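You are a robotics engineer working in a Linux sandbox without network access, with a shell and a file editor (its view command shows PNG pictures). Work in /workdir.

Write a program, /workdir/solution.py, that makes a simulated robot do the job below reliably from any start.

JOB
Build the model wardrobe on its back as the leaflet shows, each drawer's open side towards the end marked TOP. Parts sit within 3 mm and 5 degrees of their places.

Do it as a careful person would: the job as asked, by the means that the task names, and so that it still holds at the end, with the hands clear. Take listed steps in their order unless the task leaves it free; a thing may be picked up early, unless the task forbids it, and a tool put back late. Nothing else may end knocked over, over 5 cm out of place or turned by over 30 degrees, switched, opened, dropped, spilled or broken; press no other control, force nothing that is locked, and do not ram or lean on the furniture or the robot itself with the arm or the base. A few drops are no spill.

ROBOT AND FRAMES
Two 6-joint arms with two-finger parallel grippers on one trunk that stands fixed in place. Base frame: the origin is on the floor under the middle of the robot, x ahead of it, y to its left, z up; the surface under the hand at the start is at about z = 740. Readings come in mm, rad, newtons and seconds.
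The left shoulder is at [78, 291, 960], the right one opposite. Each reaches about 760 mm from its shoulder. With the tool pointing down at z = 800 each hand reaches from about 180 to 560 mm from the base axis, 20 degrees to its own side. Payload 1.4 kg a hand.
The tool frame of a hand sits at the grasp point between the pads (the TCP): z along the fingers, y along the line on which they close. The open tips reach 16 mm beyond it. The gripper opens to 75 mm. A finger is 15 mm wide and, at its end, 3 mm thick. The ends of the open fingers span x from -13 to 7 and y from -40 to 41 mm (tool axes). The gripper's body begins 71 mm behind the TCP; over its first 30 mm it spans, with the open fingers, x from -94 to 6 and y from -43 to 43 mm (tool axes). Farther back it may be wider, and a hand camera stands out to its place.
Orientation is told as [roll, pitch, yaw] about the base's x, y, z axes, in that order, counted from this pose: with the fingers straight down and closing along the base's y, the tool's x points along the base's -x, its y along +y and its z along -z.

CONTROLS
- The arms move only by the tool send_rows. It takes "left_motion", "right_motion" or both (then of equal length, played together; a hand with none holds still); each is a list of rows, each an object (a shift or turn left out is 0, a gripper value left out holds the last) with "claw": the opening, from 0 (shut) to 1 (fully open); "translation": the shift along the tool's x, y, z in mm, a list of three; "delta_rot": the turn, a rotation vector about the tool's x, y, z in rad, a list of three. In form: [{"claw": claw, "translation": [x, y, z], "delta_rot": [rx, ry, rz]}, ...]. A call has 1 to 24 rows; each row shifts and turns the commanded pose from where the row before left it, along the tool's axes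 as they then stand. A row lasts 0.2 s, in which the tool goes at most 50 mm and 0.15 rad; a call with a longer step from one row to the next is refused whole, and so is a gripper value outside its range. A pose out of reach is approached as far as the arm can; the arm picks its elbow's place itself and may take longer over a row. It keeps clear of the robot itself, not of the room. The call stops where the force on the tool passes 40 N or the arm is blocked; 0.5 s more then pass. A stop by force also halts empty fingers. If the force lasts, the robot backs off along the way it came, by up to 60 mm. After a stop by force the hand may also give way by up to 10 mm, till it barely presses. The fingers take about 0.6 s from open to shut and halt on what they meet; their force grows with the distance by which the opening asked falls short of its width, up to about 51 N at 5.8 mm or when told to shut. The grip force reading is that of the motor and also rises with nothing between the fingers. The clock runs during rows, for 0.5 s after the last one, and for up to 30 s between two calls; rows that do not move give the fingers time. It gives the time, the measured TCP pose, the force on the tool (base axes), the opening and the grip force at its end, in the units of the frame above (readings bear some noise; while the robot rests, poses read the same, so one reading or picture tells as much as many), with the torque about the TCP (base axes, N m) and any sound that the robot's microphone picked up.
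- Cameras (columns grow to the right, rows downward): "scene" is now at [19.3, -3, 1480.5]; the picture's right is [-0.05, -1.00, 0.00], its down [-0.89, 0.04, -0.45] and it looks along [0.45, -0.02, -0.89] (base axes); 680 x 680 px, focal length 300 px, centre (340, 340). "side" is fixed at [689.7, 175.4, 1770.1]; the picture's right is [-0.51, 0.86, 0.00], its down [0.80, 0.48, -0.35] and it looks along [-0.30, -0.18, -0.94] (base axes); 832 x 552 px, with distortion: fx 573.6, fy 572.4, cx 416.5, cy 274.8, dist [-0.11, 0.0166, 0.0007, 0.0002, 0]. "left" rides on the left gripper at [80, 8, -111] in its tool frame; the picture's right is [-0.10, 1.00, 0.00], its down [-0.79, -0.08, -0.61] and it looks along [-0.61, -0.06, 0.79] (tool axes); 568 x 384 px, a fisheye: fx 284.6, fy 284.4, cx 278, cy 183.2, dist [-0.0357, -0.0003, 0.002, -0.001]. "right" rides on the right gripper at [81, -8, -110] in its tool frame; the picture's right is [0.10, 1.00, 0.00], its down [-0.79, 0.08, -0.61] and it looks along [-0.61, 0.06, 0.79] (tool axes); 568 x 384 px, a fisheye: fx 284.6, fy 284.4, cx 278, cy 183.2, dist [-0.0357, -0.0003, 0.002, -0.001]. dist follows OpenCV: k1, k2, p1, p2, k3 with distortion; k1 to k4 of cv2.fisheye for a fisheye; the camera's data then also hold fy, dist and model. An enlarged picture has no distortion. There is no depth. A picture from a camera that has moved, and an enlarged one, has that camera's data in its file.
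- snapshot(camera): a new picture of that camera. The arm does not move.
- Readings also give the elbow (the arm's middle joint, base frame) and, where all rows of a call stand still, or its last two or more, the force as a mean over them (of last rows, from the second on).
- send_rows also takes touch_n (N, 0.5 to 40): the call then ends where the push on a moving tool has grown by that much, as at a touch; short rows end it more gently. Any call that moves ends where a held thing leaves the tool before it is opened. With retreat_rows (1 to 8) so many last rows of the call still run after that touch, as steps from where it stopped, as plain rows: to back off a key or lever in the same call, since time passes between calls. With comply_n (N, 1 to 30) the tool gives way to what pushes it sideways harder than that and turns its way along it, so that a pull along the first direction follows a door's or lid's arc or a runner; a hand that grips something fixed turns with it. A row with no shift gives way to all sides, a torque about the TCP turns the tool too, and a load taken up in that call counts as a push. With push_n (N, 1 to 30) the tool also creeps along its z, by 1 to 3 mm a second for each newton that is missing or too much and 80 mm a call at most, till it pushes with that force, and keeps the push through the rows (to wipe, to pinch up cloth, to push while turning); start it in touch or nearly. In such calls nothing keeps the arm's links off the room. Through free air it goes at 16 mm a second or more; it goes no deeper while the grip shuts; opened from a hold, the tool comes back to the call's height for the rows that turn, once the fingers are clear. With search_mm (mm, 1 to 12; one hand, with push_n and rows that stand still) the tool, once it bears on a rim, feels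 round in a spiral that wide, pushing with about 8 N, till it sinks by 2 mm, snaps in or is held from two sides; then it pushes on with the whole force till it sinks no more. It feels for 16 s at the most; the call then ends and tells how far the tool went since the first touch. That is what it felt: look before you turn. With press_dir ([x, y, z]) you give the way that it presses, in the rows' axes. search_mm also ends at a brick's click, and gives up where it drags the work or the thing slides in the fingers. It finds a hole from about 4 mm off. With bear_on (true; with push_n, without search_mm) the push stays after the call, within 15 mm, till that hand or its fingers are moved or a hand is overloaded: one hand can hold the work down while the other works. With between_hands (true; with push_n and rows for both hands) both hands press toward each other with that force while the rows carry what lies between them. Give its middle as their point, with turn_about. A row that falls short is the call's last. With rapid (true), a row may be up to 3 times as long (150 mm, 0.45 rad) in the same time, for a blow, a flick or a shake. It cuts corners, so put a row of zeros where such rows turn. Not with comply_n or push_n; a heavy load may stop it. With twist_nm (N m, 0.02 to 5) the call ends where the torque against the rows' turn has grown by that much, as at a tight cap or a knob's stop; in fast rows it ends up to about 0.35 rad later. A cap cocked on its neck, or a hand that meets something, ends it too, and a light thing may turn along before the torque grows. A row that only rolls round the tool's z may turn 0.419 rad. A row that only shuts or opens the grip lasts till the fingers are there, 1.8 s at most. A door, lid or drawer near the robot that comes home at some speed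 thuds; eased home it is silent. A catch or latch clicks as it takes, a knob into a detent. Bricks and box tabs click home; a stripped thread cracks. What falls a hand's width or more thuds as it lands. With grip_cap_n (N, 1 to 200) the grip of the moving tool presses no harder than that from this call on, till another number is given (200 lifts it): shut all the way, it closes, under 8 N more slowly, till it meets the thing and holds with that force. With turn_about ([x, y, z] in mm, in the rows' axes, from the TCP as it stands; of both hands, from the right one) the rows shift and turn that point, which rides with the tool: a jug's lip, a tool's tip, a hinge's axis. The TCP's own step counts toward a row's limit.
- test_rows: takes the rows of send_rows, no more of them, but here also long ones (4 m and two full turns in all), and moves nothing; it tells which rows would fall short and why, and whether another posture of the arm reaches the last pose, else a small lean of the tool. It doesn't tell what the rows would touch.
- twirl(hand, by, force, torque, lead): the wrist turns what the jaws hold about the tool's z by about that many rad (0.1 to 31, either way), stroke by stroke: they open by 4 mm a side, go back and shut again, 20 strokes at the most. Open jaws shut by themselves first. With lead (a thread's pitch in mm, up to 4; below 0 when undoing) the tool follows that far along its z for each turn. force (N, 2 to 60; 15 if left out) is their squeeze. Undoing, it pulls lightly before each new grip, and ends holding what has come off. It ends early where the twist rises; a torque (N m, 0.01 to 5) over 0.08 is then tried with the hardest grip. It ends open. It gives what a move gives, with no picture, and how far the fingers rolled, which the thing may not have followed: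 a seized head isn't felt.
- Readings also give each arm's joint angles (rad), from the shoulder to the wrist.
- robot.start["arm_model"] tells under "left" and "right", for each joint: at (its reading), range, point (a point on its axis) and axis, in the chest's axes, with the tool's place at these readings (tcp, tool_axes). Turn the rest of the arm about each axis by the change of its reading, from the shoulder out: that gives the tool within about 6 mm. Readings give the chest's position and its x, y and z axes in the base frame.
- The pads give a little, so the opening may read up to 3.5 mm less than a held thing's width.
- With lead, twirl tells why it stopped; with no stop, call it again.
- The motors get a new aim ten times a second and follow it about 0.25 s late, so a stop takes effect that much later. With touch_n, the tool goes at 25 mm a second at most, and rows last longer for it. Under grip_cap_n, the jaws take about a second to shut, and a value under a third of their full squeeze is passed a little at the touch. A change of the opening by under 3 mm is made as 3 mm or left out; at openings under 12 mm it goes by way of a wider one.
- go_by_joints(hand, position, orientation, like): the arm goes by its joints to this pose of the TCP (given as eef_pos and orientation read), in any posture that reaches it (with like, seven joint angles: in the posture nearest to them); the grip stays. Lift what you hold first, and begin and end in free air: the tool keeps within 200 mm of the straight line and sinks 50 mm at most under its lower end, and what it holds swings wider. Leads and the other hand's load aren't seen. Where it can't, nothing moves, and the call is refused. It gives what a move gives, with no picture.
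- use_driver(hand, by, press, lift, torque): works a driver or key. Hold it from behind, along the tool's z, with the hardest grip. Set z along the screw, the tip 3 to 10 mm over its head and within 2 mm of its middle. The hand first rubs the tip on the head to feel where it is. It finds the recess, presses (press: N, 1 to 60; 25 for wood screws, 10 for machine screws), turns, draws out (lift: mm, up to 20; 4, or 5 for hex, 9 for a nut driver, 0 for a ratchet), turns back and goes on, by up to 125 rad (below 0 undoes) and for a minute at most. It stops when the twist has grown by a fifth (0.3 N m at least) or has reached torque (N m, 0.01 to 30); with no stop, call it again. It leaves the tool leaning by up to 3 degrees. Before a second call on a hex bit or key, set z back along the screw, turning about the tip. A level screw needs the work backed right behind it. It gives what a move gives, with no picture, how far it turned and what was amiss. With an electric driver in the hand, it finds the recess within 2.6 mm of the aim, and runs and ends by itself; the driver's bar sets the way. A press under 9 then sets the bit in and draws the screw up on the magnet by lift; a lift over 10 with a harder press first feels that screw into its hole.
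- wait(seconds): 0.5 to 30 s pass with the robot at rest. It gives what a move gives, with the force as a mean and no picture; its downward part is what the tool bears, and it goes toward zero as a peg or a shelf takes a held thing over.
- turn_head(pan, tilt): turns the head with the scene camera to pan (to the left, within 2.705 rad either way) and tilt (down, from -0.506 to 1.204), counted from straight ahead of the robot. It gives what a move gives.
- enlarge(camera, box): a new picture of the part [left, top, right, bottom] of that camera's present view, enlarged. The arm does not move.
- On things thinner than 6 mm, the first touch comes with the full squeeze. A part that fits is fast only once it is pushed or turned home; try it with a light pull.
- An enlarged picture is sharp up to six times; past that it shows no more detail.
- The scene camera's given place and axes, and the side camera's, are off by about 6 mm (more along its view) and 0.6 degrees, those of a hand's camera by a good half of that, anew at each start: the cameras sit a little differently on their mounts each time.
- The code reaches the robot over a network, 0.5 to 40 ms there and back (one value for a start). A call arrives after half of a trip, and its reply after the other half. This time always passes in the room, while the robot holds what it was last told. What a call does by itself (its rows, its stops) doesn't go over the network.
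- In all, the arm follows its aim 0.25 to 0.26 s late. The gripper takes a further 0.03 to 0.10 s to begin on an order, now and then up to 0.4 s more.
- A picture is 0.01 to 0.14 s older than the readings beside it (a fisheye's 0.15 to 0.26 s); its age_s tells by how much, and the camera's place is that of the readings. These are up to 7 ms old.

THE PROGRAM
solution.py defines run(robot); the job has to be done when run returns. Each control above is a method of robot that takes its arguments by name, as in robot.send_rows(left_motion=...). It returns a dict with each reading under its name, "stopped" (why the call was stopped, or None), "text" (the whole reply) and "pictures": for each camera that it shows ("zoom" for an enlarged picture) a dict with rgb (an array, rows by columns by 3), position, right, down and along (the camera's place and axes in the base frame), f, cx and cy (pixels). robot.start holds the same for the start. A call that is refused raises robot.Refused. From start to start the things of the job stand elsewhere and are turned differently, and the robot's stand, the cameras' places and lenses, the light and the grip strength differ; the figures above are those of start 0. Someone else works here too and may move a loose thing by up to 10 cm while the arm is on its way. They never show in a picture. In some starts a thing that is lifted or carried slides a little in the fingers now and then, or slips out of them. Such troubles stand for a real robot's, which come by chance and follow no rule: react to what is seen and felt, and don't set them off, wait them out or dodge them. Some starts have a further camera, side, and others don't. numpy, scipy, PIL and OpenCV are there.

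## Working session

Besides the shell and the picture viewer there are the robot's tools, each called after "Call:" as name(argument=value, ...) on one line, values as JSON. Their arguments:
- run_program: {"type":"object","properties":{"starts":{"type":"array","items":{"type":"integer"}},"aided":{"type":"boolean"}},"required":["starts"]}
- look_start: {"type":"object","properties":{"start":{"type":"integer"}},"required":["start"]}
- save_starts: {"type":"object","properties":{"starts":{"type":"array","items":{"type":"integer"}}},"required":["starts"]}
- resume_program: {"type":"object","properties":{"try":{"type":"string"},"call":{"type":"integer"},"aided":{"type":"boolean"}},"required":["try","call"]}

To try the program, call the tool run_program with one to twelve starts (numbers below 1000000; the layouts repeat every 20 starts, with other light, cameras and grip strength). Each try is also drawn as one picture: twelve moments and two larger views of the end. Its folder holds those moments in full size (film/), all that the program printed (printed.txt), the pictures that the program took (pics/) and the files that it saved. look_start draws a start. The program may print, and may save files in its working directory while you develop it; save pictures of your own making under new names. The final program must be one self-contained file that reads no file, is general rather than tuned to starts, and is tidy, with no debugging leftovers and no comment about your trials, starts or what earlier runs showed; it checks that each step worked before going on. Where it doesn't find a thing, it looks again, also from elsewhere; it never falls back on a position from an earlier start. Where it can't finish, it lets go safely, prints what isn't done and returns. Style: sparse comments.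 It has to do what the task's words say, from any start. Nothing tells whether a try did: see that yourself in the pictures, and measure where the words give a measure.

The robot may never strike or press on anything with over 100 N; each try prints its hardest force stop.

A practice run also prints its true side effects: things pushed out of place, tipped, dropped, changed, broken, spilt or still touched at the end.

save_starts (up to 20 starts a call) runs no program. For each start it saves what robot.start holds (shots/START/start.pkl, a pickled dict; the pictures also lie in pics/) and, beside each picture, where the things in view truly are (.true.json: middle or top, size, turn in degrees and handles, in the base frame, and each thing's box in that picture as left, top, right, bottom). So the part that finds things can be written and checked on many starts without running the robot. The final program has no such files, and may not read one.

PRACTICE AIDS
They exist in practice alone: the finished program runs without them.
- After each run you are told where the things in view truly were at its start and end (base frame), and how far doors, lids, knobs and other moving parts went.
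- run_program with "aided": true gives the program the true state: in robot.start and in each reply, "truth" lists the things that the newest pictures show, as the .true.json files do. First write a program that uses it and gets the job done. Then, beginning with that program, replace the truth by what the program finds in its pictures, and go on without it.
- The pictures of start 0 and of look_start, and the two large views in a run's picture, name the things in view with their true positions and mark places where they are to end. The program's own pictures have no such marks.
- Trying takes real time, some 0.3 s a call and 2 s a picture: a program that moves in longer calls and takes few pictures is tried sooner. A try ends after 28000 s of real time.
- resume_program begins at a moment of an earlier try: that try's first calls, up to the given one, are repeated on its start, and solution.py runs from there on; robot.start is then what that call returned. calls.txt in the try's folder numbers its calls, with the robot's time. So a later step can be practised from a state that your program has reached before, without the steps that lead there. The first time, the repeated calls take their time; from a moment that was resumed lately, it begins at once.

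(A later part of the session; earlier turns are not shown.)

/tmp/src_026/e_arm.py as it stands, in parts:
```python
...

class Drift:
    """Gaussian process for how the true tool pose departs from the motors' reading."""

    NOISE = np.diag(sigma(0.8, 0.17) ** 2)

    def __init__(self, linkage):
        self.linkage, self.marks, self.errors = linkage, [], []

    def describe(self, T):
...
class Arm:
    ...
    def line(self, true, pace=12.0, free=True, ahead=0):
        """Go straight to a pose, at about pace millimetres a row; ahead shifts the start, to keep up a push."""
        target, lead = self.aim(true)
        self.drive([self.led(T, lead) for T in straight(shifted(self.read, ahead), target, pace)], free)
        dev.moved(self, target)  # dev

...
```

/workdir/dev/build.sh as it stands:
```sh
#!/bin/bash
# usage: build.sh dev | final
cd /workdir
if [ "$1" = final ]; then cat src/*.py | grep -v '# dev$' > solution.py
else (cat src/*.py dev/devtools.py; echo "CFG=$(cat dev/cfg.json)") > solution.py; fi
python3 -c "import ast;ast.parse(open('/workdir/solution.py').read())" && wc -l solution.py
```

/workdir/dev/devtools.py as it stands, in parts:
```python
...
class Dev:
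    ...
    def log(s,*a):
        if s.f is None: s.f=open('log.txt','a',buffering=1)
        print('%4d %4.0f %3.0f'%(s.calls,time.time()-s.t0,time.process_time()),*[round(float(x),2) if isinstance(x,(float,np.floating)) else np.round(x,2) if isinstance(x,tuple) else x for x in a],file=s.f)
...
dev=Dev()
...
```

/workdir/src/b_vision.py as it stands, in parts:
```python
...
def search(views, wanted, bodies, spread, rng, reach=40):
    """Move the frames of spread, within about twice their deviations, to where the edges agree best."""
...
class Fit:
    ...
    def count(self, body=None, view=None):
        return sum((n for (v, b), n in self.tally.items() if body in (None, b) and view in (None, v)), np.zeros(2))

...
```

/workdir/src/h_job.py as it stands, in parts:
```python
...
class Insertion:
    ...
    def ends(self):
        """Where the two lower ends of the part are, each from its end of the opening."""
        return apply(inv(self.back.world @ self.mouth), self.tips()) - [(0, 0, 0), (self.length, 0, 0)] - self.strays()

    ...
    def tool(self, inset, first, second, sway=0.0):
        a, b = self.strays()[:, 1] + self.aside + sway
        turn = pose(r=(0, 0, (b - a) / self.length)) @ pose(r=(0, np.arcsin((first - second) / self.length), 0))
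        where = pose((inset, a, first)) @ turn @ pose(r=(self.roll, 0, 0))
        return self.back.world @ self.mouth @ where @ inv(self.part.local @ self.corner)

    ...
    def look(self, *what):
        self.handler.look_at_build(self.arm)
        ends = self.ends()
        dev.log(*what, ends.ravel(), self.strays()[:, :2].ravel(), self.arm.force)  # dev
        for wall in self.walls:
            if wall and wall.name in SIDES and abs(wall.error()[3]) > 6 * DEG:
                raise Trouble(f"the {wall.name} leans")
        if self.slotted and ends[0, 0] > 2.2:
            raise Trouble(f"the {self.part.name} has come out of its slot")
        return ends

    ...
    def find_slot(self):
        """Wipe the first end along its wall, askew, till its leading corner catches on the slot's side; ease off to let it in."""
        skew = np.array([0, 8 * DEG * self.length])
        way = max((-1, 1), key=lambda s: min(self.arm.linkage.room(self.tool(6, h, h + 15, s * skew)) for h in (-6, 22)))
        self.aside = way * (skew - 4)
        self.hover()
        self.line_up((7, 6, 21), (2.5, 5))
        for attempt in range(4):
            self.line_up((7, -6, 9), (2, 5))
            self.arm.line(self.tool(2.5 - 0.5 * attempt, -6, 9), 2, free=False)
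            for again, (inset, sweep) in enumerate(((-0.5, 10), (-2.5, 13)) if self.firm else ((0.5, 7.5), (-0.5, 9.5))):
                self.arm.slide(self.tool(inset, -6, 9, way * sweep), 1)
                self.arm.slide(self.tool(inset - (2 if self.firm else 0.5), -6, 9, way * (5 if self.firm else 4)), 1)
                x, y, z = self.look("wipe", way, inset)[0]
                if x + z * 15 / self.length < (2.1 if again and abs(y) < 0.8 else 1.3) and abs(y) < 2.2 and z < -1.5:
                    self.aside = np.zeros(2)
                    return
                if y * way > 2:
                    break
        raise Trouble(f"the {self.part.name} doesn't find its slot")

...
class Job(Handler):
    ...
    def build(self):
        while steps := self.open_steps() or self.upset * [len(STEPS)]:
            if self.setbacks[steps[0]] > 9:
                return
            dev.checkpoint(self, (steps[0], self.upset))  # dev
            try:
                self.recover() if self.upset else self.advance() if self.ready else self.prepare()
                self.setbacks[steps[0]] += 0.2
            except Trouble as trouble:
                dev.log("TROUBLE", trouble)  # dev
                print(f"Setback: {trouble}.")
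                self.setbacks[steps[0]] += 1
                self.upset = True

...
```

View /tmp/a.png

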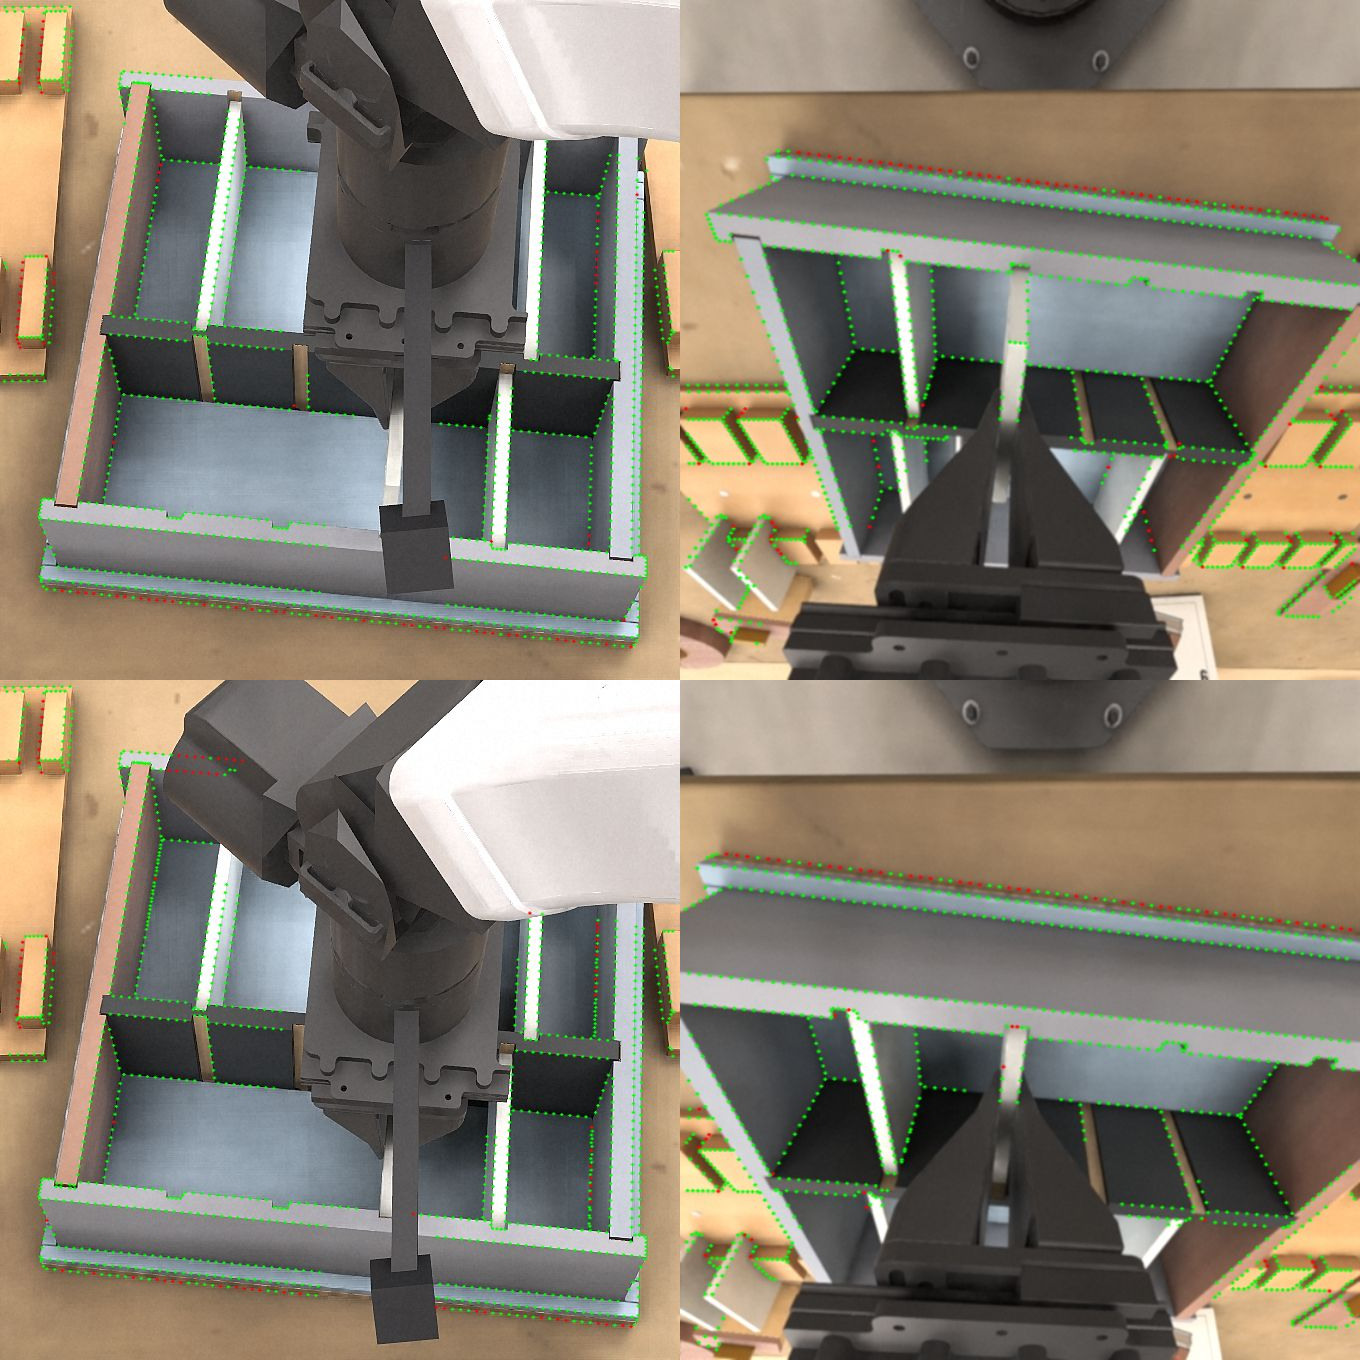

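```bash
cd /workdir; cat > /tmp/w.py <<'EOF'
import re,glob,numpy as np
L={'short shelf':81.5,'long shelf':125.6,'rail':125.6,'divider':225.4,'roof':211.5,'floor':211.5}
for f in sorted(glob.glob('/workdir/runs/*/log.txt')):
    name=None; prev=None; show=0
    for l in open(f):
        m=re.search(r'PLAN (.*?) (left|right)',l)
        if m: name=m.group(1)
        if ' wipe ' in l:
            e=np.array(re.search(r'\[(.*?)\]',l).group(1).split(),float); x=e[0]+e[2]*15/L.get(name,100)
            second=float(l.split()[5])<-1 if name not in('roof','floor') else float(l.split()[5])<0
            if second and prev is not None and x>1.3 and abs(e[1])<0.9:
                print(f.split('/')[-2],l.split()[0],name,'x %.1f y %.1f -> x %.1f y %.1f'%(*prev,x,e[1]),end=' then '); show=1
            prev=(x,e[1])
        elif show and 'line up' in l:
            g=re.findall(r'\[(.*?)\]',l); print(' '.join(g[0].split()),'|',' '.join(g[1].split()[:3])); show=0
EOF
python3 /tmp/w.py; grep -c "come out" runs/*/log.txt | grep -v ":0"; awk '$1>=300 && $1<=375' runs/027_start45/log.txt | grep  "line up\|work in\|wipe\|PLAN\|TROUBLE\|settle\|down\|straighten\|sway\|centre" | cut -c1-5,14-150 | sed 's/  */ /g'
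```

```text
027_start89 803 short shelf x 1.4 y 0.1 -> x 1.5 y 0.0 then -2. -6. 5. | 1.9 0.57 -5.43
027_start89 872 short shelf x 1.5 y 0.2 -> x 1.6 y 0.0 then -2. -6. 5. | 1.82 0.58 -5.26
027_start89 910 short shelf x 1.5 y 0.0 -> x 1.4 y 0.1 then -2. -6. 5. | 1.92 0.58 -5.77
027_start89 952 short shelf x 3.5 y 0.5 -> x 1.4 y -0.0 then -2. -6. 5. | 1.89 0.58 -5.5
027_start89 1027 short shelf x 1.4 y 0.1 -> x 1.5 y 0.3 then -2. -6. 5. | 1.79 0.58 -4.98
027_start89 1097 short shelf x 7.0 y 1.8 -> x 4.7 y -0.2 then 7 -6 9 | 5.44 -0.3 -6.18
027_start89 1139 short shelf x 2.8 y 0.0 -> x 2.7 y -0.1 then 7 -6 9 | 3.7 -0.04 -5.48
027_start89 1185 short shelf x 2.6 y 0.0 -> x 2.8 y 0.0 then 7 -6 9 | 3.85 -0.1 -5.74
027_start89 1231 short shelf x 5.2 y 4.1 -> x 4.7 y 0.8 then 7 6 21 | 7.89 4.76 4.48
runs/027_start89/log.txt:6
 315 set down 4 [ 2.49 2.01 4.65 0.03 -0.64 0.09]
 318 set down -1.5 [ 2.86 2.11 0.37 0.57 -0.17 -0.15]
 321 PLAN roof right 2.71 [-4.02 0. 57.33] [ 0.34 0. -0.94] [0. 1. 0.]
 345 line up [ 7 6 21] [ 6.62 -4.02 6.93 14.35 24.42 19.73] [ -0.42 -0.38 -10.46 -0.44] [ 0.8 0.8 -0.3]
 345 TROUBLE the hanging side leans
 363 straighten [ 0.33 1.26 0.67 6.91 -0.03 -0.07] [ 1.5 -0.8 0.1]
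 366 straighten [ 0.26 2. 0.49 1.97 0.02 -0.49] [ 0.2 -0.2 -0.4]
 369 straighten [ 0.39 0.6 -0.31 0.34 -0.01 0.05] [ 0.8 -0.7 0.6]
```

```bash
cd /workdir; python3 - <<'EOF'
def sub(path, old, new):
    s=open(path).read(); assert s.count(old)==1,(path,s.count(old),old[:60]); open(path,'w').write(s.replace(old,new))
H='src/h_job.py'; F='src/f_bench.py'
sub(H,'''        if self.slotted and ends[0, 0] > 2.2:''','''        if self.slotted and ends[0, 0] > (2.2 if abs(ends[0, 1]) > 1.2 else 5):''')
sub(H,'''            self.arm.line(self.tool(2.5 - 0.5 * attempt, -6, 9), 2, free=False)
''','''            self.arm.line(self.tool(2.5 - 0.5 * attempt, -6, 9), 2, free=False)
            caught = 0
''')
sub(H,'''                if x + z * 15 / self.length < (2.1 if again and abs(y) < 0.8 else 1.3) and abs(y) < 2.2 and z < -1.5:
''','''                caught = caught + 1 if abs(y) < 0.8 else 0
                if x + z * 15 / self.length < (1.3, 2.1, 3.6)[caught * again] and abs(y) < 2.2 and z < -1.5:
''')
EOF
sed -n 17,244p src/a_geom.py
```

```text
def pose(t=(0, 0, 0), r=(0, 0, 0)):
    T = np.eye(4)
    T[:3, :3] = cv2.Rodrigues(np.array(r, float))[0]
    T[:3, 3] = t
    return T


def flat(x, y, z, yaw=0.0):
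    return pose((x, y, z), (0, 0, yaw))


def inv(T):
    S = np.eye(4)
    S[:3, :3] = T[:3, :3].T
    S[:3, 3] = -T[:3, :3].T @ T[:3, 3]
    return S


def apply(T, P):
    return np.asarray(P, float) @ T[:3, :3].T + T[:3, 3]


def rotvec(R):
    return Rotation.from_matrix(R[:3, :3]).as_rotvec()


def twist(T):
    return np.r_[T[:3, 3], rotvec(T)]


def heading(T):
    return np.arctan2(T[1, 0], T[0, 0])


def wrap(a):
    return (a + np.pi) % (2 * np.pi) - np.pi


def shifted(T, d):
    S = T.copy()
    S[:3, 3] += d
    return S


def offset(A, B):
    """The shift and the turn, in base axes, that take pose A to pose B."""
    return np.r_[B[:3, 3] - A[:3, 3], rotvec(B[:3, :3] @ A[:3, :3].T)]


def moved(T, d):
    S = pose(T[:3, 3] + d[:3], d[3:])
    S[:3, :3] = S[:3, :3] @ T[:3, :3]
    return S


def blend(A, B, s):
    T = A @ pose(r=rotvec(inv(A) @ B) * s)
    T[:3, 3] = A[:3, 3] + s * (B[:3, 3] - A[:3, 3])
    return T


def unit(v):
    return v / np.linalg.norm(v)


def sigma(t, r):
    """Six standard deviations from millimetres and degrees."""
    return np.r_[np.broadcast_to(t, 3), np.broadcast_to(r, 3) * DEG].astype(float)


# ---------------------------------------------------------------- shapes

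def box(x0, x1, y0, y1, z0, z1):
    return np.sort([[x0, y0, z0], [x1, y1, z1]], axis=0).astype(float)


def runs_of(flags):
    step = np.diff(np.r_[0, flags.astype(int), 0])
    return zip(np.flatnonzero(step > 0), np.flatnonzero(step < 0))


class Shape:
    """Boxes less holes, with the edges that a camera can see on them."""

    def __init__(self, solids, holes=(), drawn=True):
        self.boxes = np.array(solids)
        self.hull = np.array([self.boxes[:, 0].min(0), self.boxes[:, 1].max(0)])
        self.edges = np.zeros((0, 2, 3))
        self.sharp = np.zeros(0, bool)
        if drawn:
            self.carve(list(solids), list(holes))

    def carve(self, solids, holes):
        corners = np.clip(np.concatenate(solids + holes), *self.hull)
        grid = [np.unique(corners[:, a].round(3)) for a in range(3)]
        mid = np.stack(np.meshgrid(*[(g[1:] + g[:-1]) / 2 for g in grid], indexing="ij"), -1)
        full = np.zeros(mid.shape[:3], bool)
        for k, b in enumerate(solids + holes):
            full[((mid > b[0]) & (mid < b[1])).all(-1)] = k < len(solids)
        edges, sharp = [], []
        for a in range(3):
            b, c = [k for k in range(3) if k != a]
            cells = np.pad(np.moveaxis(full, a, 2), ((1, 1), (1, 1), (0, 0))).astype(int)
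            count = cells[1:, 1:] + cells[1:, :-1] + cells[:-1, 1:] + cells[:-1, :-1]
            for j, k, n in itertools.product(range(len(grid[b])), range(len(grid[c])), (1, 3)):
                for span in runs_of(count[j, k] == n):
                    e = np.zeros((2, 3))
                    e[:, a], e[:, b], e[:, c] = grid[a][list(span)], grid[b][j], grid[c][k]
                    edges.append(e)
                    sharp.append(n == 1)
        self.edges, self.sharp = np.array(edges), np.array(sharp)
        boxes, left = [], full.copy()
        while left.any():
            lo = np.argwhere(left)[0]
            hi = lo + 1
            for a in range(3):
                while hi[a] < full.shape[a] and full[tuple(map(slice, lo, hi + np.eye(3, dtype=int)[a]))].all():
                    hi[a] += 1
            left[tuple(map(slice, lo, hi))] = False
            boxes.append([[grid[a][i[a]] for a in range(3)] for i in (lo, hi)])
        self.boxes = np.array(boxes)

    def outline(self, eye):
        return self.edges, self.sharp


class Rod(Shape):
    """A round bar along x whose lowest line lies at z = 0."""

    def __init__(self, length, radius):
        core = 0.68 * radius
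        super().__init__([box(0.4 - length / 2, length / 2 - 0.4, -core, core, radius - core, radius + core)], drawn=False)
        self.hull = box(-length / 2, length / 2, -radius, radius, 0, 2 * radius)
        self.half, self.radius = length / 2, radius

    def outline(self, eye):
        facing = np.arctan2(eye[2] - self.radius, eye[1])

        def point(x, angle):
            return [x, self.radius * np.cos(facing + angle), self.radius * (1 + np.sin(facing + angle))]

        rim = np.arccos(self.radius / np.hypot(eye[1], eye[2] - self.radius))
        edges = [[point(-self.half, a), point(self.half, a)] for a in (-rim, rim)]
        for x in (-self.half, self.half):
            for a in (0, np.pi) if eye[0] / x > 1 else (0,):
                edges.append([point(x, a - 0.45), point(x, a + 0.45)])
        return np.array(edges), np.ones(len(edges), bool)


class Lines(Shape):
    """Edges that hide nothing."""

    def __init__(self, edges):
        self.edges, self.sharp = np.array(edges, float), np.ones(len(edges), bool)
        self.hull, self.boxes = np.zeros((2, 3)), np.zeros((0, 2, 3))


class Frame:
    """A pose that hangs on a parent frame; with a shape it is a body."""

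    def __init__(self, local, parent=None, shape=None, name=""):
        self.local, self.parent, self.shape, self.name = local, parent, shape, name

    @property
    def world(self):
        return self.local if self.parent is None else self.parent.world @ self.local

    def chain(self):
        return [self] + (self.parent.chain() if self.parent else [])

    def put(self, world):
        self.local = world if self.parent is None else inv(self.parent.world) @ world

    def hang_on(self, parent):
        world = self.world
        self.parent = parent
        self.put(world)


def crosses(boxes, origin, rays):
    """Which segments from origin along rays pass through which boxes."""
    slope = (1 / np.where(np.abs(rays) < 1e-6, 1e-6, rays)).astype(np.float32)
    near, far = np.float32(0), np.float32(1)
    for a in range(3):
        t0 = np.outer(slope[:, a], np.float32(boxes[:, 0, a] - origin[a]))
        t1 = np.outer(slope[:, a], np.float32(boxes[:, 1, a] - origin[a]))
        near = np.maximum(near, np.minimum(t0, t1))
        far = np.minimum(far, np.maximum(t0, t1))
    return near < far


def hidden(eye, points, bodies):
    rays = points - eye
    rays = rays * (1 - 0.35 / np.linalg.norm(rays, axis=1))[:, None]
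    out = np.zeros(len(points), bool)
    for body in bodies:
        back = inv(body.world)
        origin, local = apply(back, eye), rays @ back[:3, :3].T
        near = np.flatnonzero(crosses(body.shape.hull[None], origin, local)[:, 0] & ~out)
        if len(near):
            apart = ((origin < body.shape.boxes[:, 0]) | (origin > body.shape.boxes[:, 1])).any(1)
            out[near] = crosses(body.shape.boxes[apart], origin, local[near]).any(1)
    return out


def skin(boxes, pitch):
    """Points about pitch apart on the faces of boxes."""
    points = []
    for lo, hi in boxes:
        grid = np.stack(np.meshgrid(*[np.linspace(a, b, int((b - a) / pitch) + 2) for a, b in zip(lo, hi)]), -1)
        points.append(grid[((grid == lo) | (grid == hi)).any(-1)])
    return np.concatenate(points)


def box_distance(points, boxes):
    out = np.maximum(boxes[None, :, 0] - points[:, None], points[:, None] - boxes[None, :, 1])
    return (np.linalg.norm(np.maximum(out, 0), axis=2) + np.minimum(out.max(2), 0)).min(1)


def clearance(points, margins, bodies, limit=10.0):
    """How far the points stay from the bodies beyond their margins, up to limit."""
    for body in bodies:
        local = apply(inv(body.world), points)
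        near = box_distance(local, body.shape.hull[None]) - margins < limit
        if near.any():
            limit = min(limit, (box_distance(local[near], body.shape.boxes) - margins[near]).min())
    return limit
```

```bash
cd /workdir; sed -n 1,14p src/b_vision.py; sed -n 52,292p src/b_vision.py
```

```text
# ---------------------------------------------------------------- fitting models to pictures

def camera_pose(picture):
    T = np.eye(4)
    T[:3, :3] = Rotation.from_matrix(np.array([picture[k] for k in ("right", "down", "along")]).T).as_matrix()
    T[:3, 3] = picture["position"]
    return T


VIVID = np.float32(np.eye(3) + 0.9 * np.outer([1, -1, 0], [1, -1, 0]))


class Probes:
    """Points on the visible edges of some bodies, with the picture's contrast across each."""

    def __init__(self, view, wanted, bodies, reach):
        self.view, self.reach = view, int(reach)
        self.scatter(wanted, bodies)
        if len(self.local):
            self.scan()

    def scatter(self, wanted, bodies):
        view, eye = self.view, self.view.frame.world[:3, 3]
        rows = [np.zeros((0, 12))]
        for k, body in enumerate(bodies):
            T = body.world
            edges, sharp = body.shape.outline(apply(inv(T), eye))
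            if not len(edges):
                continue
            ends = view.project(apply(T, edges))
            seen = (ends.max(1) > 0).all(1) & (ends.min(1) < view.size).all(1)
            count = np.clip(np.linalg.norm(ends[:, 1] - ends[:, 0], axis=1) / 4, 1, 300).astype(int) * seen
            edge = np.repeat(np.arange(len(edges)), count)
            index = np.arange(len(edge)) - np.repeat(np.cumsum(count) - count, count)
            along = edges[edge, 1] - edges[edge, 0]
            local = edges[edge, 0] + along * ((index + 0.5) / count[edge])[:, None]
            use = (body in wanted) & sharp[edge] & ((index % 2 == 0) | (count[edge] < 12))
            along = along / np.linalg.norm(along, axis=1)[:, None]
            rows.append(np.c_[local, apply(T, local), along @ T[:3, :3].T, np.full(len(edge), k), edge + 1000 * k, use])
        rows = np.concatenate(rows)
        rows = rows[view.inside(view.project(rows[:, 3:6]))]
        rows = rows[~hidden(eye, rows[:, 3:6], bodies)]
        uv = view.project(rows[:, 3:6])
        tangent = view.project(rows[:, 3:6] + 0.2 * rows[:, 6:9]) - uv
        tangent /= np.linalg.norm(tangent, axis=1)[:, None] + 1e-9
        normal = tangent[:, ::-1] * [-1, 1]
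        keep = rows[:, 11] > 0
        pairs = cKDTree(uv).query_pairs(3.8, output_type="ndarray")
        for i, j in (pairs.T, pairs.T[::-1]):
            apart = np.abs(((uv[j] - uv[i]) * normal[i]).sum(1))
            keep[i[(rows[i, 10] != rows[j, 10]) & (apart > 0.5) & (np.abs((normal[i] * normal[j]).sum(1)) > 0.7)]] = False
        rows, self.uv, self.normal, self.tangent = rows[keep], uv[keep], normal[keep], tangent[keep]
        self.local, self.edge = rows[:, :3], rows[:, 10].astype(int)
        self.members = {bodies[int(k)]: np.flatnonzero(rows[:, 9] == k) for k in np.unique(rows[:, 9])}

    def scan(self):
        steps = np.arange(-self.reach - 2, self.reach + 3)
        line = self.uv[:, None] + steps[:, None] * self.normal[:, None]
        rgb = sum(self.view.colours(line + s * self.tangent[:, None]) for s in (-2.0, -0.7, 0.7, 2.0)) / 4
        slope = np.linalg.norm(rgb[:, 2:] - rgb[:, :-2], axis=2)
        left, mid, right = slope[:, :-2], slope[:, 1:-1], slope[:, 2:]
        contrast = mid / (rgb[:, 2:-2].mean(2) + 40)
        peak = (mid >= left) & (mid > right) & (contrast > 0.03)
        self.peak = steps[2:-2] + np.clip(0.5 * (left - right) / np.minimum(left - 2 * mid + right, -1e-6), -0.5, 0.5)
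        self.strength = peak * np.minimum((contrast - 0.02) / 0.1, 1.0)
        _, group, size = np.unique(self.edge, return_inverse=True, return_counts=True)
        self.crowd = size[group]

    def linearise(self, frames):
        """How far each probe now lies across its edge from where it was scanned, and the slopes of that."""
        points = np.zeros_like(self.local)
        for body, rows in self.members.items():
            points[rows] = apply(body.world, self.local[rows])
        T = self.view.frame.world
        P = apply(inv(T), points)
        shift = ((self.view.project(points) - self.uv) * self.normal).sum(1)
        pull = np.c_[self.normal, -(self.normal * P[:, :2]).sum(1) / P[:, 2]] * (self.view.f / P[:, 2:]) @ T[:3, :3].T
        J = np.zeros((len(points), 6 * len(frames)))
        for k, frame in enumerate(frames):
            sign = np.full(len(points), -float(frame in self.view.frame.chain()))
            for body, rows in self.members.items():
                sign[rows] += frame in body.chain()
            if sign.any():
                W = frame.world
                g = pull @ W[:3, :3] * sign[:, None]
                J[:, 6 * k:6 * k + 6] = np.c_[g, np.cross(apply(inv(W), points), g)]
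        return shift, J

    def match(self, shift, width):
        miss = self.peak - shift[:, None]
        worth = self.strength * np.exp(-0.5 * (miss / width) ** 2)
        best = worth.argmax(1)
        rows = np.arange(len(best))
        return miss[rows, best], worth[rows, best]


def nudge(frames, step):
    for k, frame in enumerate(frames):
        frame.local = frame.local @ pose(step[6 * k:6 * k + 3], step[6 * k + 3:6 * k + 6])


def search(views, wanted, bodies, spread, rng, reach=40):
    """Move the frames of spread, within about twice their deviations, to where the edges agree best."""
    frames, scale = list(spread), np.concatenate(list(spread.values()))
    slopes, tables = [], []
    for view in views:
        probes = Probes(view, wanted, bodies, reach)
        if len(probes.local):
            J = probes.linearise(frames)[1] * scale
            rows = np.flatnonzero(np.abs(J).max(1) > 0)
            rows = rng.permutation(rows)[:400]
            slopes.append(J[rows])
            tables.append(probes.strength[rows] / np.sqrt(1 + probes.crowd[rows, None] / 12))
    if sum(map(len, slopes)) < 8:
        return
    J, table = np.float32(np.concatenate(slopes)), np.float32(np.concatenate(tables))
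    total = table.max(1).sum() + 1e-6
    table = np.pad(table, ((0, 0), (1, 1)))
    base = np.arange(len(table)) * table.shape[1]
    swing = np.sqrt((J ** 2).sum(1).mean())
    values, axes = np.linalg.eigh(J.T @ J / len(J))
    crowd = np.r_[np.zeros((1, len(scale))), rng.normal(size=(2500, len(scale)))]
    for width in np.geomspace(np.clip(swing / 2.5, 1.5, 7), 1.0, 7):
        soft = np.zeros_like(table)
        for shift in range(-int(2.5 * width), int(2.5 * width) + 1):
            soft = np.maximum(soft, ndimage.shift(table, (0, shift), order=0) * np.exp(-0.5 * (shift / width) ** 2))
        soft[:, [0, -1]] = 0
        cells = np.clip(np.float32(crowd) @ J.T + (reach + 1.5), 0, table.shape[1] - 1).astype(int)
        score = soft.ravel()[cells + base].sum(1) / total - 0.002 * (crowd ** 2).sum(1)
        best = crowd[np.argsort(-score)[:60]]
        jump = axes * np.minimum(0.6, 0.7 * width / np.sqrt(np.maximum(values, 1e-9) * np.sum(values > width ** 2 / 4) + 1e-9))
        crowd = np.r_[best, np.repeat(best, 16, 0) + rng.normal(size=(960, len(scale))) @ jump.T]
    nudge(frames, best[0] * scale)


class Fit:
    """Least squares on the edges, each frame of spread tied to its prior pose."""

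    def __init__(self, views, wanted, bodies, spread, prior=None, widths=((3.0, 2.0, 1.4), (1.2, 0.8, 0.7))):
        self.views, self.frames = views, list(spread)
        frames = self.frames
        prior = {f: f.local.copy() for f in frames} | (prior or {})
        tie = 1 / np.concatenate(list(spread.values())) ** 2
        for stage in widths:
            self.probes = [p for p in (Probes(v, wanted, bodies, 3 * stage[0] + 2) for v in views) if len(p.local)]
            for width in np.repeat(stage, 2):
                H = np.diag(tie)
                g = -tie * np.concatenate([twist(inv(prior[f]) @ f.local) for f in frames])
                for probes in self.probes:
                    shift, J = probes.linearise(frames)
                    miss, worth = probes.match(shift, width)
                    weight = worth / (0.3 ** 2 + probes.crowd * 0.15 ** 2)
                    H += J.T @ (J * weight[:, None])
                    g += J.T @ (weight * miss)
                nudge(frames, np.linalg.solve(H, g))
        self.tally = {}
        for probes in self.probes:
            miss, worth = probes.match(probes.linearise([])[0], 1.0)
            for body, rows in probes.members.items():
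                self.tally[probes.view, body] = np.array([((np.abs(miss[rows]) < 1) & (worth[rows] > 0.1)).sum(), len(rows)])

    def count(self, body=None, view=None):
        return sum((n for (v, b), n in self.tally.items() if body in (None, b) and view in (None, v)), np.zeros(2))

    def tried(self, body):
        return self.count(body)[1]

    def support(self, body=None, view=None):
        """The share of probes that found their edge, and how many did."""
        found, tried = self.count(body, view)
        return found / max(tried, 1), found

    def worth(self):
        found, tried = self.count()
        return 2 * found - tried


def edge_field(rgb, free):
    """Edge strength, by the cosine and sine of twice the edge's angle from the first axis."""
    gx, gy = (cv2.Sobel(rgb, -1, *d, scale=1 / 8) for d in ((0, 1), (1, 0)))
    power = (gx * gx + gy * gy).sum(2) + 1e-6
    weight = np.clip(np.sqrt(power) / (rgb.mean(2) + 40) / 0.04 - 0.2, 0, 1) / power * free
    return np.dstack([(gy * gy - gx * gx).sum(2) * weight, -2 * (gx * gy).sum(2) * weight])


class Survey:
    """Pictures laid onto level planes over a region, to find things of known outline beside the known ones."""

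    def __init__(self, views, region, known, cell):
        self.views, self.origin, self.cell = views, np.array(region[::2], float), cell
        self.masks = [view.covered(known) for view in views]
        steps = [np.arange(lo + cell / 4, hi, cell / 2) for lo, hi in (region[:2], region[2:])]
        self.grid = np.stack(np.meshgrid(*[s[:len(s) // 2 * 2] for s in steps], indexing="ij"), -1)
        self.cells = np.array(self.grid.shape[:2]) // 2

    def plane(self, z):
        points = np.dstack([self.grid, np.full(self.grid.shape[:2], z)])
        rgb = np.zeros(points.shape, np.float32)
        seen, free = np.zeros((2,) + points.shape[:2], bool)
        for view, mask in zip(self.views, self.masks):
            uv = view.project(points)
            fresh = view.inside(uv) & ~seen
            if fresh.any():
                rgb[fresh] = view.colours(uv[fresh])
                free[fresh] = ~mask[tuple(uv[fresh].astype(int).T[::-1])]
                seen |= fresh
        return cv2.GaussianBlur(cv2.resize(edge_field(rgb, free), self.cells[::-1], interpolation=cv2.INTER_AREA), (0, 0), 0.6)

    @staticmethod
    def template(bodies):
        """Points and directions of the level edges that show from above, height by height."""
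        rows = []
        for body in bodies:
            edges, sharp = body.shape.outline(apply(inv(body.world), 1e5 * UP))
            for a, b in apply(body.world, edges[sharp]):
                if abs(a[2] - b[2]) < 1:
                    s = np.arange(0.75, np.linalg.norm(b - a), 1.5)[:, None] / np.linalg.norm(b - a)
                    rows.append(np.c_[a + s * (b - a), np.full(len(s), np.arctan2(*(b - a)[1::-1]))])
        rows = np.concatenate(rows)
        for body, rise in itertools.product(bodies, (1.0, 5.0, 20.0)):
            rows = rows[box_distance(apply(inv(body.world), rows[:, :3] + rise * UP), body.shape.boxes) > 0.1]
        levels, level = np.unique(rows[:, 2].round(), return_inverse=True)
        return [(z, rows[level == k]) for k, z in enumerate(levels) if (level == k).mean() > 0.1]

    def spot(self, root, bodies, count, yaws):
        """The likeliest poses of root, on which the bodies hang, at its present height and tilt."""
        kept = root.local
        root.local = lying = moved(kept, -np.r_[kept[:2, 3], 0, 0, 0, heading(kept)])
        levels = self.template(bodies)
        root.local = kept
        radius = max(np.linalg.norm(rows[:, :2], axis=1).max() for _, rows in levels)
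        size = [cv2.getOptimalDFTSize(int(n + radius / self.cell)) for n in self.cells]
        spectra = [cv2.dft(np.pad(self.plane(z), [(0, s - n) for s, n in zip(size, self.cells)] + [(0, 0)]))
                   for z, _ in levels]
        found = []
        for yaw in np.arange(*yaws, min(1.7 * self.cell / radius, 0.1)):
            total = 0
            for spectrum, (_, rows) in zip(spectra, levels):
                cells = np.round(apply(flat(0, 0, 0, yaw), rows[:, :3])[:, :2] / self.cell).astype(int) % size
                kernel = np.zeros_like(spectrum)
                np.add.at(kernel, tuple(cells.T), np.c_[np.cos(2 * (rows[:, 3] + yaw)), np.sin(2 * (rows[:, 3] + yaw))])
                total = total + cv2.mulSpectrums(spectrum, cv2.dft(kernel), 0, conjB=True)
            score = cv2.idft(total)[:self.cells[0], :self.cells[1], 0].copy()
            peaks = np.argwhere((score == cv2.dilate(score, np.ones((7, 7)))) & (score > 0.3 * score.max()))
            for cell in peaks[np.argsort(-score[tuple(peaks.T)])[:count]]:
                found.append((score[tuple(cell)], *(self.origin + (cell + 0.5) * self.cell), yaw))
        best = []
        for _, x, y, yaw in sorted(found, reverse=True):
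            if len(best) < count and all(np.hypot(x - a, y - b) > 8 or abs(wrap(yaw - c)) > 0.3 for a, b, c in best):
                best.append((x, y, yaw))
        return [flat(x, y, 0, yaw) @ lying for x, y, yaw in best]
```

```bash
cd /workdir; python3 - <<'EOF'
def sub(path, old, new):
    s=open(path).read(); assert s.count(old)==1,(path,s.count(old),old[:60]); open(path,'w').write(s.replace(old,new))
H='src/h_job.py'; E='src/e_arm.py'
sub(E,'''class Drift:''','''# A search or a fit that comes up empty is a setback like any other.
SETBACKS = (Trouble, ValueError, IndexError)


class Drift:''')
sub(H,'''            except Trouble as trouble:
                dev.log("TROUBLE", trouble)  # dev
''','''            except SETBACKS as trouble:
                dev.log("TROUBLE", trouble, "" if isinstance(trouble, Trouble) else __import__("traceback").format_exc())  # dev
''')
sub(H,'''            except Trouble as trouble:
                print(f"The {arm.side}''','''            except SETBACKS as trouble:
                print(f"The {arm.side}''')
EOF
rm -rf runs/022* runs/023*; dev/build.sh dev
```

```text
2651 solution.py
```

Call:
run_program(starts=[48,50,51,54])

```text
start 48: the program ran to its end; ended at 1632 s after 1255 calls; force stops 0; side effects: none; picture: runs/028_start48/film.png
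truly, at the start (base frame, mm): grooved back panel middle [385.0, -12.0, 747.0], turned -98.0 degrees; hanging bay side middle [463.0, 145.0, 782.0], turned -90.0 degrees; drawer bay side middle [463.0, -225.0, 782.0], turned -90.0 degrees; model floor board middle [463.0, 185.0, 782.0], turned -90.0 degrees; model roof board middle [463.0, 225.0, 782.0], turned -90.0 degrees; model divider middle [463.0, -185.0, 782.0], turned -90.0 degrees; model clothes rail middle [465.0, 414.0, 762.0], turned -90.0 degrees; long model shelf middle [387.0, 265.0, 774.0], turned -90.0 degrees; long model shelf middle [539.0, 265.0, 774.0], turned -90.0 degrees; short model shelf middle [390.0, -265.0, 774.0], turned -90.0 degrees; short model shelf middle [536.0, -265.0, 774.0], turned -90.0 degrees; short model shelf middle [390.0, -305.0, 774.0], turned -90.0 degrees; short model shelf middle [536.0, -305.0, 774.0], turned -90.0 degrees; model drawer insert middle [417.0, -456.0, 776.0], turned -51.0 degrees; model drawer insert middle [729.0, -334.0, 776.0], turned -119.0 degrees; model drawer insert middle [548.0, -428.0, 776.0], turned 56.0 degrees
truly, at the end (base frame, mm): grooved back panel middle [363.0, -18.0, 747.0], turned -97.0 degrees; hanging bay side middle [375.0, 89.0, 782.0], turned -97.0 degrees; drawer bay side middle [350.0, -125.0, 782.0], turned -97.0 degrees; model floor board middle [249.0, -5.0, 782.0], turned -7.0 degrees; model roof board middle [476.0, -31.0, 782.0], turned -7.0 degrees; model divider middle [360.0, -40.0, 782.0], turned -97.0 degrees; model clothes rail middle [410.0, 19.0, 788.0], turned 174.0 degrees; long model shelf middle [442.0, 16.0, 781.0], turned 174.0 degrees; long model shelf middle [298.0, 33.0, 781.0], turned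 174.0 degrees; short model shelf middle [420.0, -90.0, 781.0], turned -7.0 degrees; short model shelf middle [287.0, -74.0, 781.0], turned -7.0 degrees; short model shelf middle [374.0, -84.0, 781.0], turned -7.0 degrees; short model shelf middle [330.0, -79.0, 781.0], turned -7.0 degrees; model drawer insert middle [352.0, -81.0, 791.0], turned -97.0 degrees; model drawer insert middle [261.0, -459.0, 777.0], turned -30.0 degrees; model drawer insert middle [308.0, -76.0, 791.0], turned -97.0 degrees
Setback: the rail doesn't find its slot.
Setback: the drawer is not where it was.
Setback: there is no clear way for the hand.
Setback: the right arm can't go that way.
Setback: the right arm can't go that way.
Setback: the right arm can't go that way.
Setback: the right arm can't go that way.
Setback: the right arm can't go that way.
Setback: the right arm can't go that way.
Not done: drawer, door, door.

start 50: the program ran to its end; ended at 1503 s after 1180 calls; force stops 0; side effects: none; picture: runs/028_start50/film.png
truly, at the start (base frame, mm): grooved back panel middle [408.0, -22.0, 747.0], turned -91.0 degrees; hanging bay side middle [463.0, 145.0, 782.0], turned -90.0 degrees; drawer bay side middle [463.0, -225.0, 782.0], turned -90.0 degrees; model floor board middle [463.0, 185.0, 782.0], turned -90.0 degrees; model roof board middle [463.0, 225.0, 782.0], turned -90.0 degrees; model divider middle [463.0, -185.0, 782.0], turned -90.0 degrees; model clothes rail middle [465.0, 414.0, 762.0], turned -90.0 degrees; long model shelf middle [387.0, 265.0, 774.0], turned -90.0 degrees; long model shelf middle [539.0, 265.0, 774.0], turned -90.0 degrees; short model shelf middle [390.0, -265.0, 774.0], turned -90.0 degrees; short model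 shelf middle [536.0, -265.0, 774.0], turned -90.0 degrees; short model shelf middle [390.0, -305.0, 774.0], turned -90.0 degrees; short model shelf middle [536.0, -305.0, 774.0], turned -90.0 degrees; model drawer insert middle [508.0, -388.0, 776.0], turned 149.0 degrees; model drawer insert middle [281.0, -398.0, 776.0], turned -42.0 degrees; model drawer insert middle [692.0, -384.0, 776.0], turned -59.0 degrees
truly, at the end (base frame, mm): grooved back panel middle [358.0, -23.0, 747.0], turned -91.0 degrees; hanging bay side middle [359.0, 84.0, 782.0], turned -91.0 degrees; drawer bay side middle [355.0, -131.0, 782.0], turned -91.0 degrees; model floor board middle [243.0, -21.0, 782.0], turned -1.0 degrees; model roof board middle [472.0, -25.0, 782.0], turned -1.0 degrees; model divider middle [357.0, -45.0, 782.0], turned -91.0 degrees; model clothes rail middle [401.0, 19.0, 788.0], turned 179.0 degrees; long model shelf middle [433.0, 18.0, 781.0], turned 179.0 degrees; long model shelf middle [288.0, 21.0, 781.0], turned 179.0 degrees; short model shelf middle [421.0, -89.0, 781.0], turned -1.0 degrees; short model shelf middle [287.0, -86.0, 781.0], turned -1.0 degrees; short model shelf middle [375.0, -88.0, 781.0], turned -1.0 degrees; short model shelf middle [331.0, -87.0, 781.0], turned -1.0 degrees; model drawer insert middle [309.0, -87.0, 791.0], turned -91.0 degrees; model drawer insert middle [353.0, -87.0, 791.0], turned -91.0 degrees; model drawer insert middle [265.0, -86.0, 791.0], turned -91.0 degrees
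Setback: the hand camera's picture doesn't match the bench.
The wardrobe is built.

start 51: the program ran to its end; ended at 1487 s after 1256 calls; force stops 0; side effects: none; picture: runs/028_start51/film.png
truly, at the start (base frame, mm): grooved back panel middle [368.0, -30.0, 747.0], turned -91.0 degrees; hanging bay side middle [413.0, 145.0, 782.0], turned -90.0 degrees; drawer bay side middle [413.0, -225.0, 782.0], turned -90.0 degrees; model floor board middle [413.0, 185.0, 782.0], turned -90.0 degrees; model roof board middle [413.0, 225.0, 782.0], turned -90.0 degrees; model divider middle [413.0, -185.0, 782.0], turned -90.0 degrees; model clothes rail middle [415.0, 414.0, 762.0], turned -90.0 degrees; long model shelf middle [337.0, 265.0, 774.0], turned -90.0 degrees; long model shelf middle [489.0, 265.0, 774.0], turned -90.0 degrees; short model shelf middle [340.0, -265.0, 774.0], turned -90.0 degrees; short model shelf middle [486.0, -265.0, 774.0], turned -90.0 degrees; short model shelf middle [340.0, -305.0, 774.0], turned -90.0 degrees; short model shelf middle [486.0, -305.0, 774.0], turned -90.0 degrees; model drawer insert middle [313.0, -459.0, 776.0], turned -143.0 degrees; model drawer insert middle [573.0, -387.0, 776.0], turned 146.0 degrees; model drawer insert middle [474.0, -513.0, 776.0], turned -90.0 degrees
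truly, at the end (base frame, mm): grooved back panel middle [368.0, -30.0, 747.0], turned -91.0 degrees; hanging bay side middle [370.0, 78.0, 782.0], turned -91.0 degrees; drawer bay side middle [366.0, -137.0, 782.0], turned -91.0 degrees; model floor board middle [253.0, -28.0, 782.0], turned -1.0 degrees; model roof board middle [482.0, -32.0, 782.0], turned -1.0 degrees; model divider middle [367.0, -52.0, 782.0], turned -91.0 degrees; model clothes rail middle [411.0, 12.0, 788.0], turned 179.0 degrees; long model shelf middle [298.0, 14.0, 781.0], turned 179.0 degrees; long model shelf middle [443.0, 12.0, 781.0], turned 179.0 degrees; short model shelf middle [432.0, -96.0, 781.0], turned -1.0 degrees; short model shelf middle [342.0, -94.0, 781.0], turned -1.0 degrees; short model shelf middle [386.0, -95.0, 781.0], turned -1.0 degrees; short model shelf middle [298.0, -94.0, 781.0], turned -1.0 degrees; model drawer insert middle [364.0, -95.0, 791.0], turned -91.0 degrees; model drawer insert middle [319.0, -94.0, 791.0], turned -91.0 degrees; model drawer insert middle [275.0, -93.0, 791.0], turned -91.0 degrees
Setback: the hand camera's picture doesn't match the bench.
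Setback: the hand camera's picture doesn't match the bench.
Setback: the door doesn't go down.
The wardrobe is built.

start 54: the program ran to its end; ended at 1949 s after 1707 calls; force stops 0; side effects: none; picture: runs/028_start54/film.png
truly, at the start (base frame, mm): grooved back panel middle [432.0, -22.0, 747.0], turned -92.0 degrees; hanging bay side middle [463.0, 145.0, 782.0], turned -90.0 degrees; drawer bay side middle [463.0, -225.0, 782.0], turned -90.0 degrees; model floor board middle [463.0, 185.0, 782.0], turned -90.0 degrees; model roof board middle [463.0, 225.0, 782.0], turned -90.0 degrees; model divider middle [463.0, -185.0, 782.0], turned -90.0 degrees; model clothes rail middle [465.0, 414.0, 762.0], turned -90.0 degrees; long model shelf middle [387.0, 265.0, 774.0], turned -90.0 degrees; long model shelf middle [539.0, 265.0, 774.0], turned -90.0 degrees; short model shelf middle [390.0, -265.0, 774.0], turned -90.0 degrees; short model shelf middle [536.0, -265.0, 774.0], turned -90.0 degrees; short model shelf middle [390.0, -305.0, 774.0], turned -90.0 degrees; short model shelf middle [536.0, -305.0, 774.0], turned -90.0 degrees; model drawer insert middle [662.0, -415.0, 776.0], turned -128.0 degrees; model drawer insert middle [471.0, -502.0, 776.0], turned -21.0 degrees; model drawer insert middle [282.0, -288.0, 776.0], turned 164.0 degrees
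truly, at the end (base frame, mm): grooved back panel middle [368.0, -23.0, 747.0], turned -93.0 degrees; hanging bay side middle [373.0, 85.0, 782.0], turned -93.0 degrees; drawer bay side middle [363.0, -131.0, 782.0], turned -93.0 degrees; model floor board middle [254.0, -18.0, 782.0], turned -3.0 degrees; model roof board middle [482.0, -29.0, 782.0], turned -3.0 degrees; model divider middle [367.0, -45.0, 782.0], turned -93.0 degrees; model clothes rail middle [413.0, 17.0, 788.0], turned 177.0 degrees; long model shelf middle [445.0, 16.0, 781.0], turned 177.0 degrees; long model shelf middle [300.0, 23.0, 781.0], turned 177.0 degrees; short model shelf middle [430.0, -91.0, 781.0], turned -3.0 degrees; short model shelf middle [296.0, -85.0, 781.0], turned -3.0 degrees; short model shelf middle [384.0, -89.0, 781.0], turned -3.0 degrees; short model shelf middle [340.0, -87.0, 781.0], turned -3.0 degrees; model drawer insert middle [273.0, -83.0, 791.0], turned -93.0 degrees; model drawer insert middle [362.0, -88.0, 791.0], turned -93.0 degrees; model drawer insert middle [318.0, -86.0, 791.0], turned -93.0 degrees
Setback: the right arm stopped in row 13 (right hand): the held thing left the tool; the commanded pose is now the measured one.
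Setback: the door doesn't go down.
Setback: the door doesn't go down.
The wardrobe is built.
```

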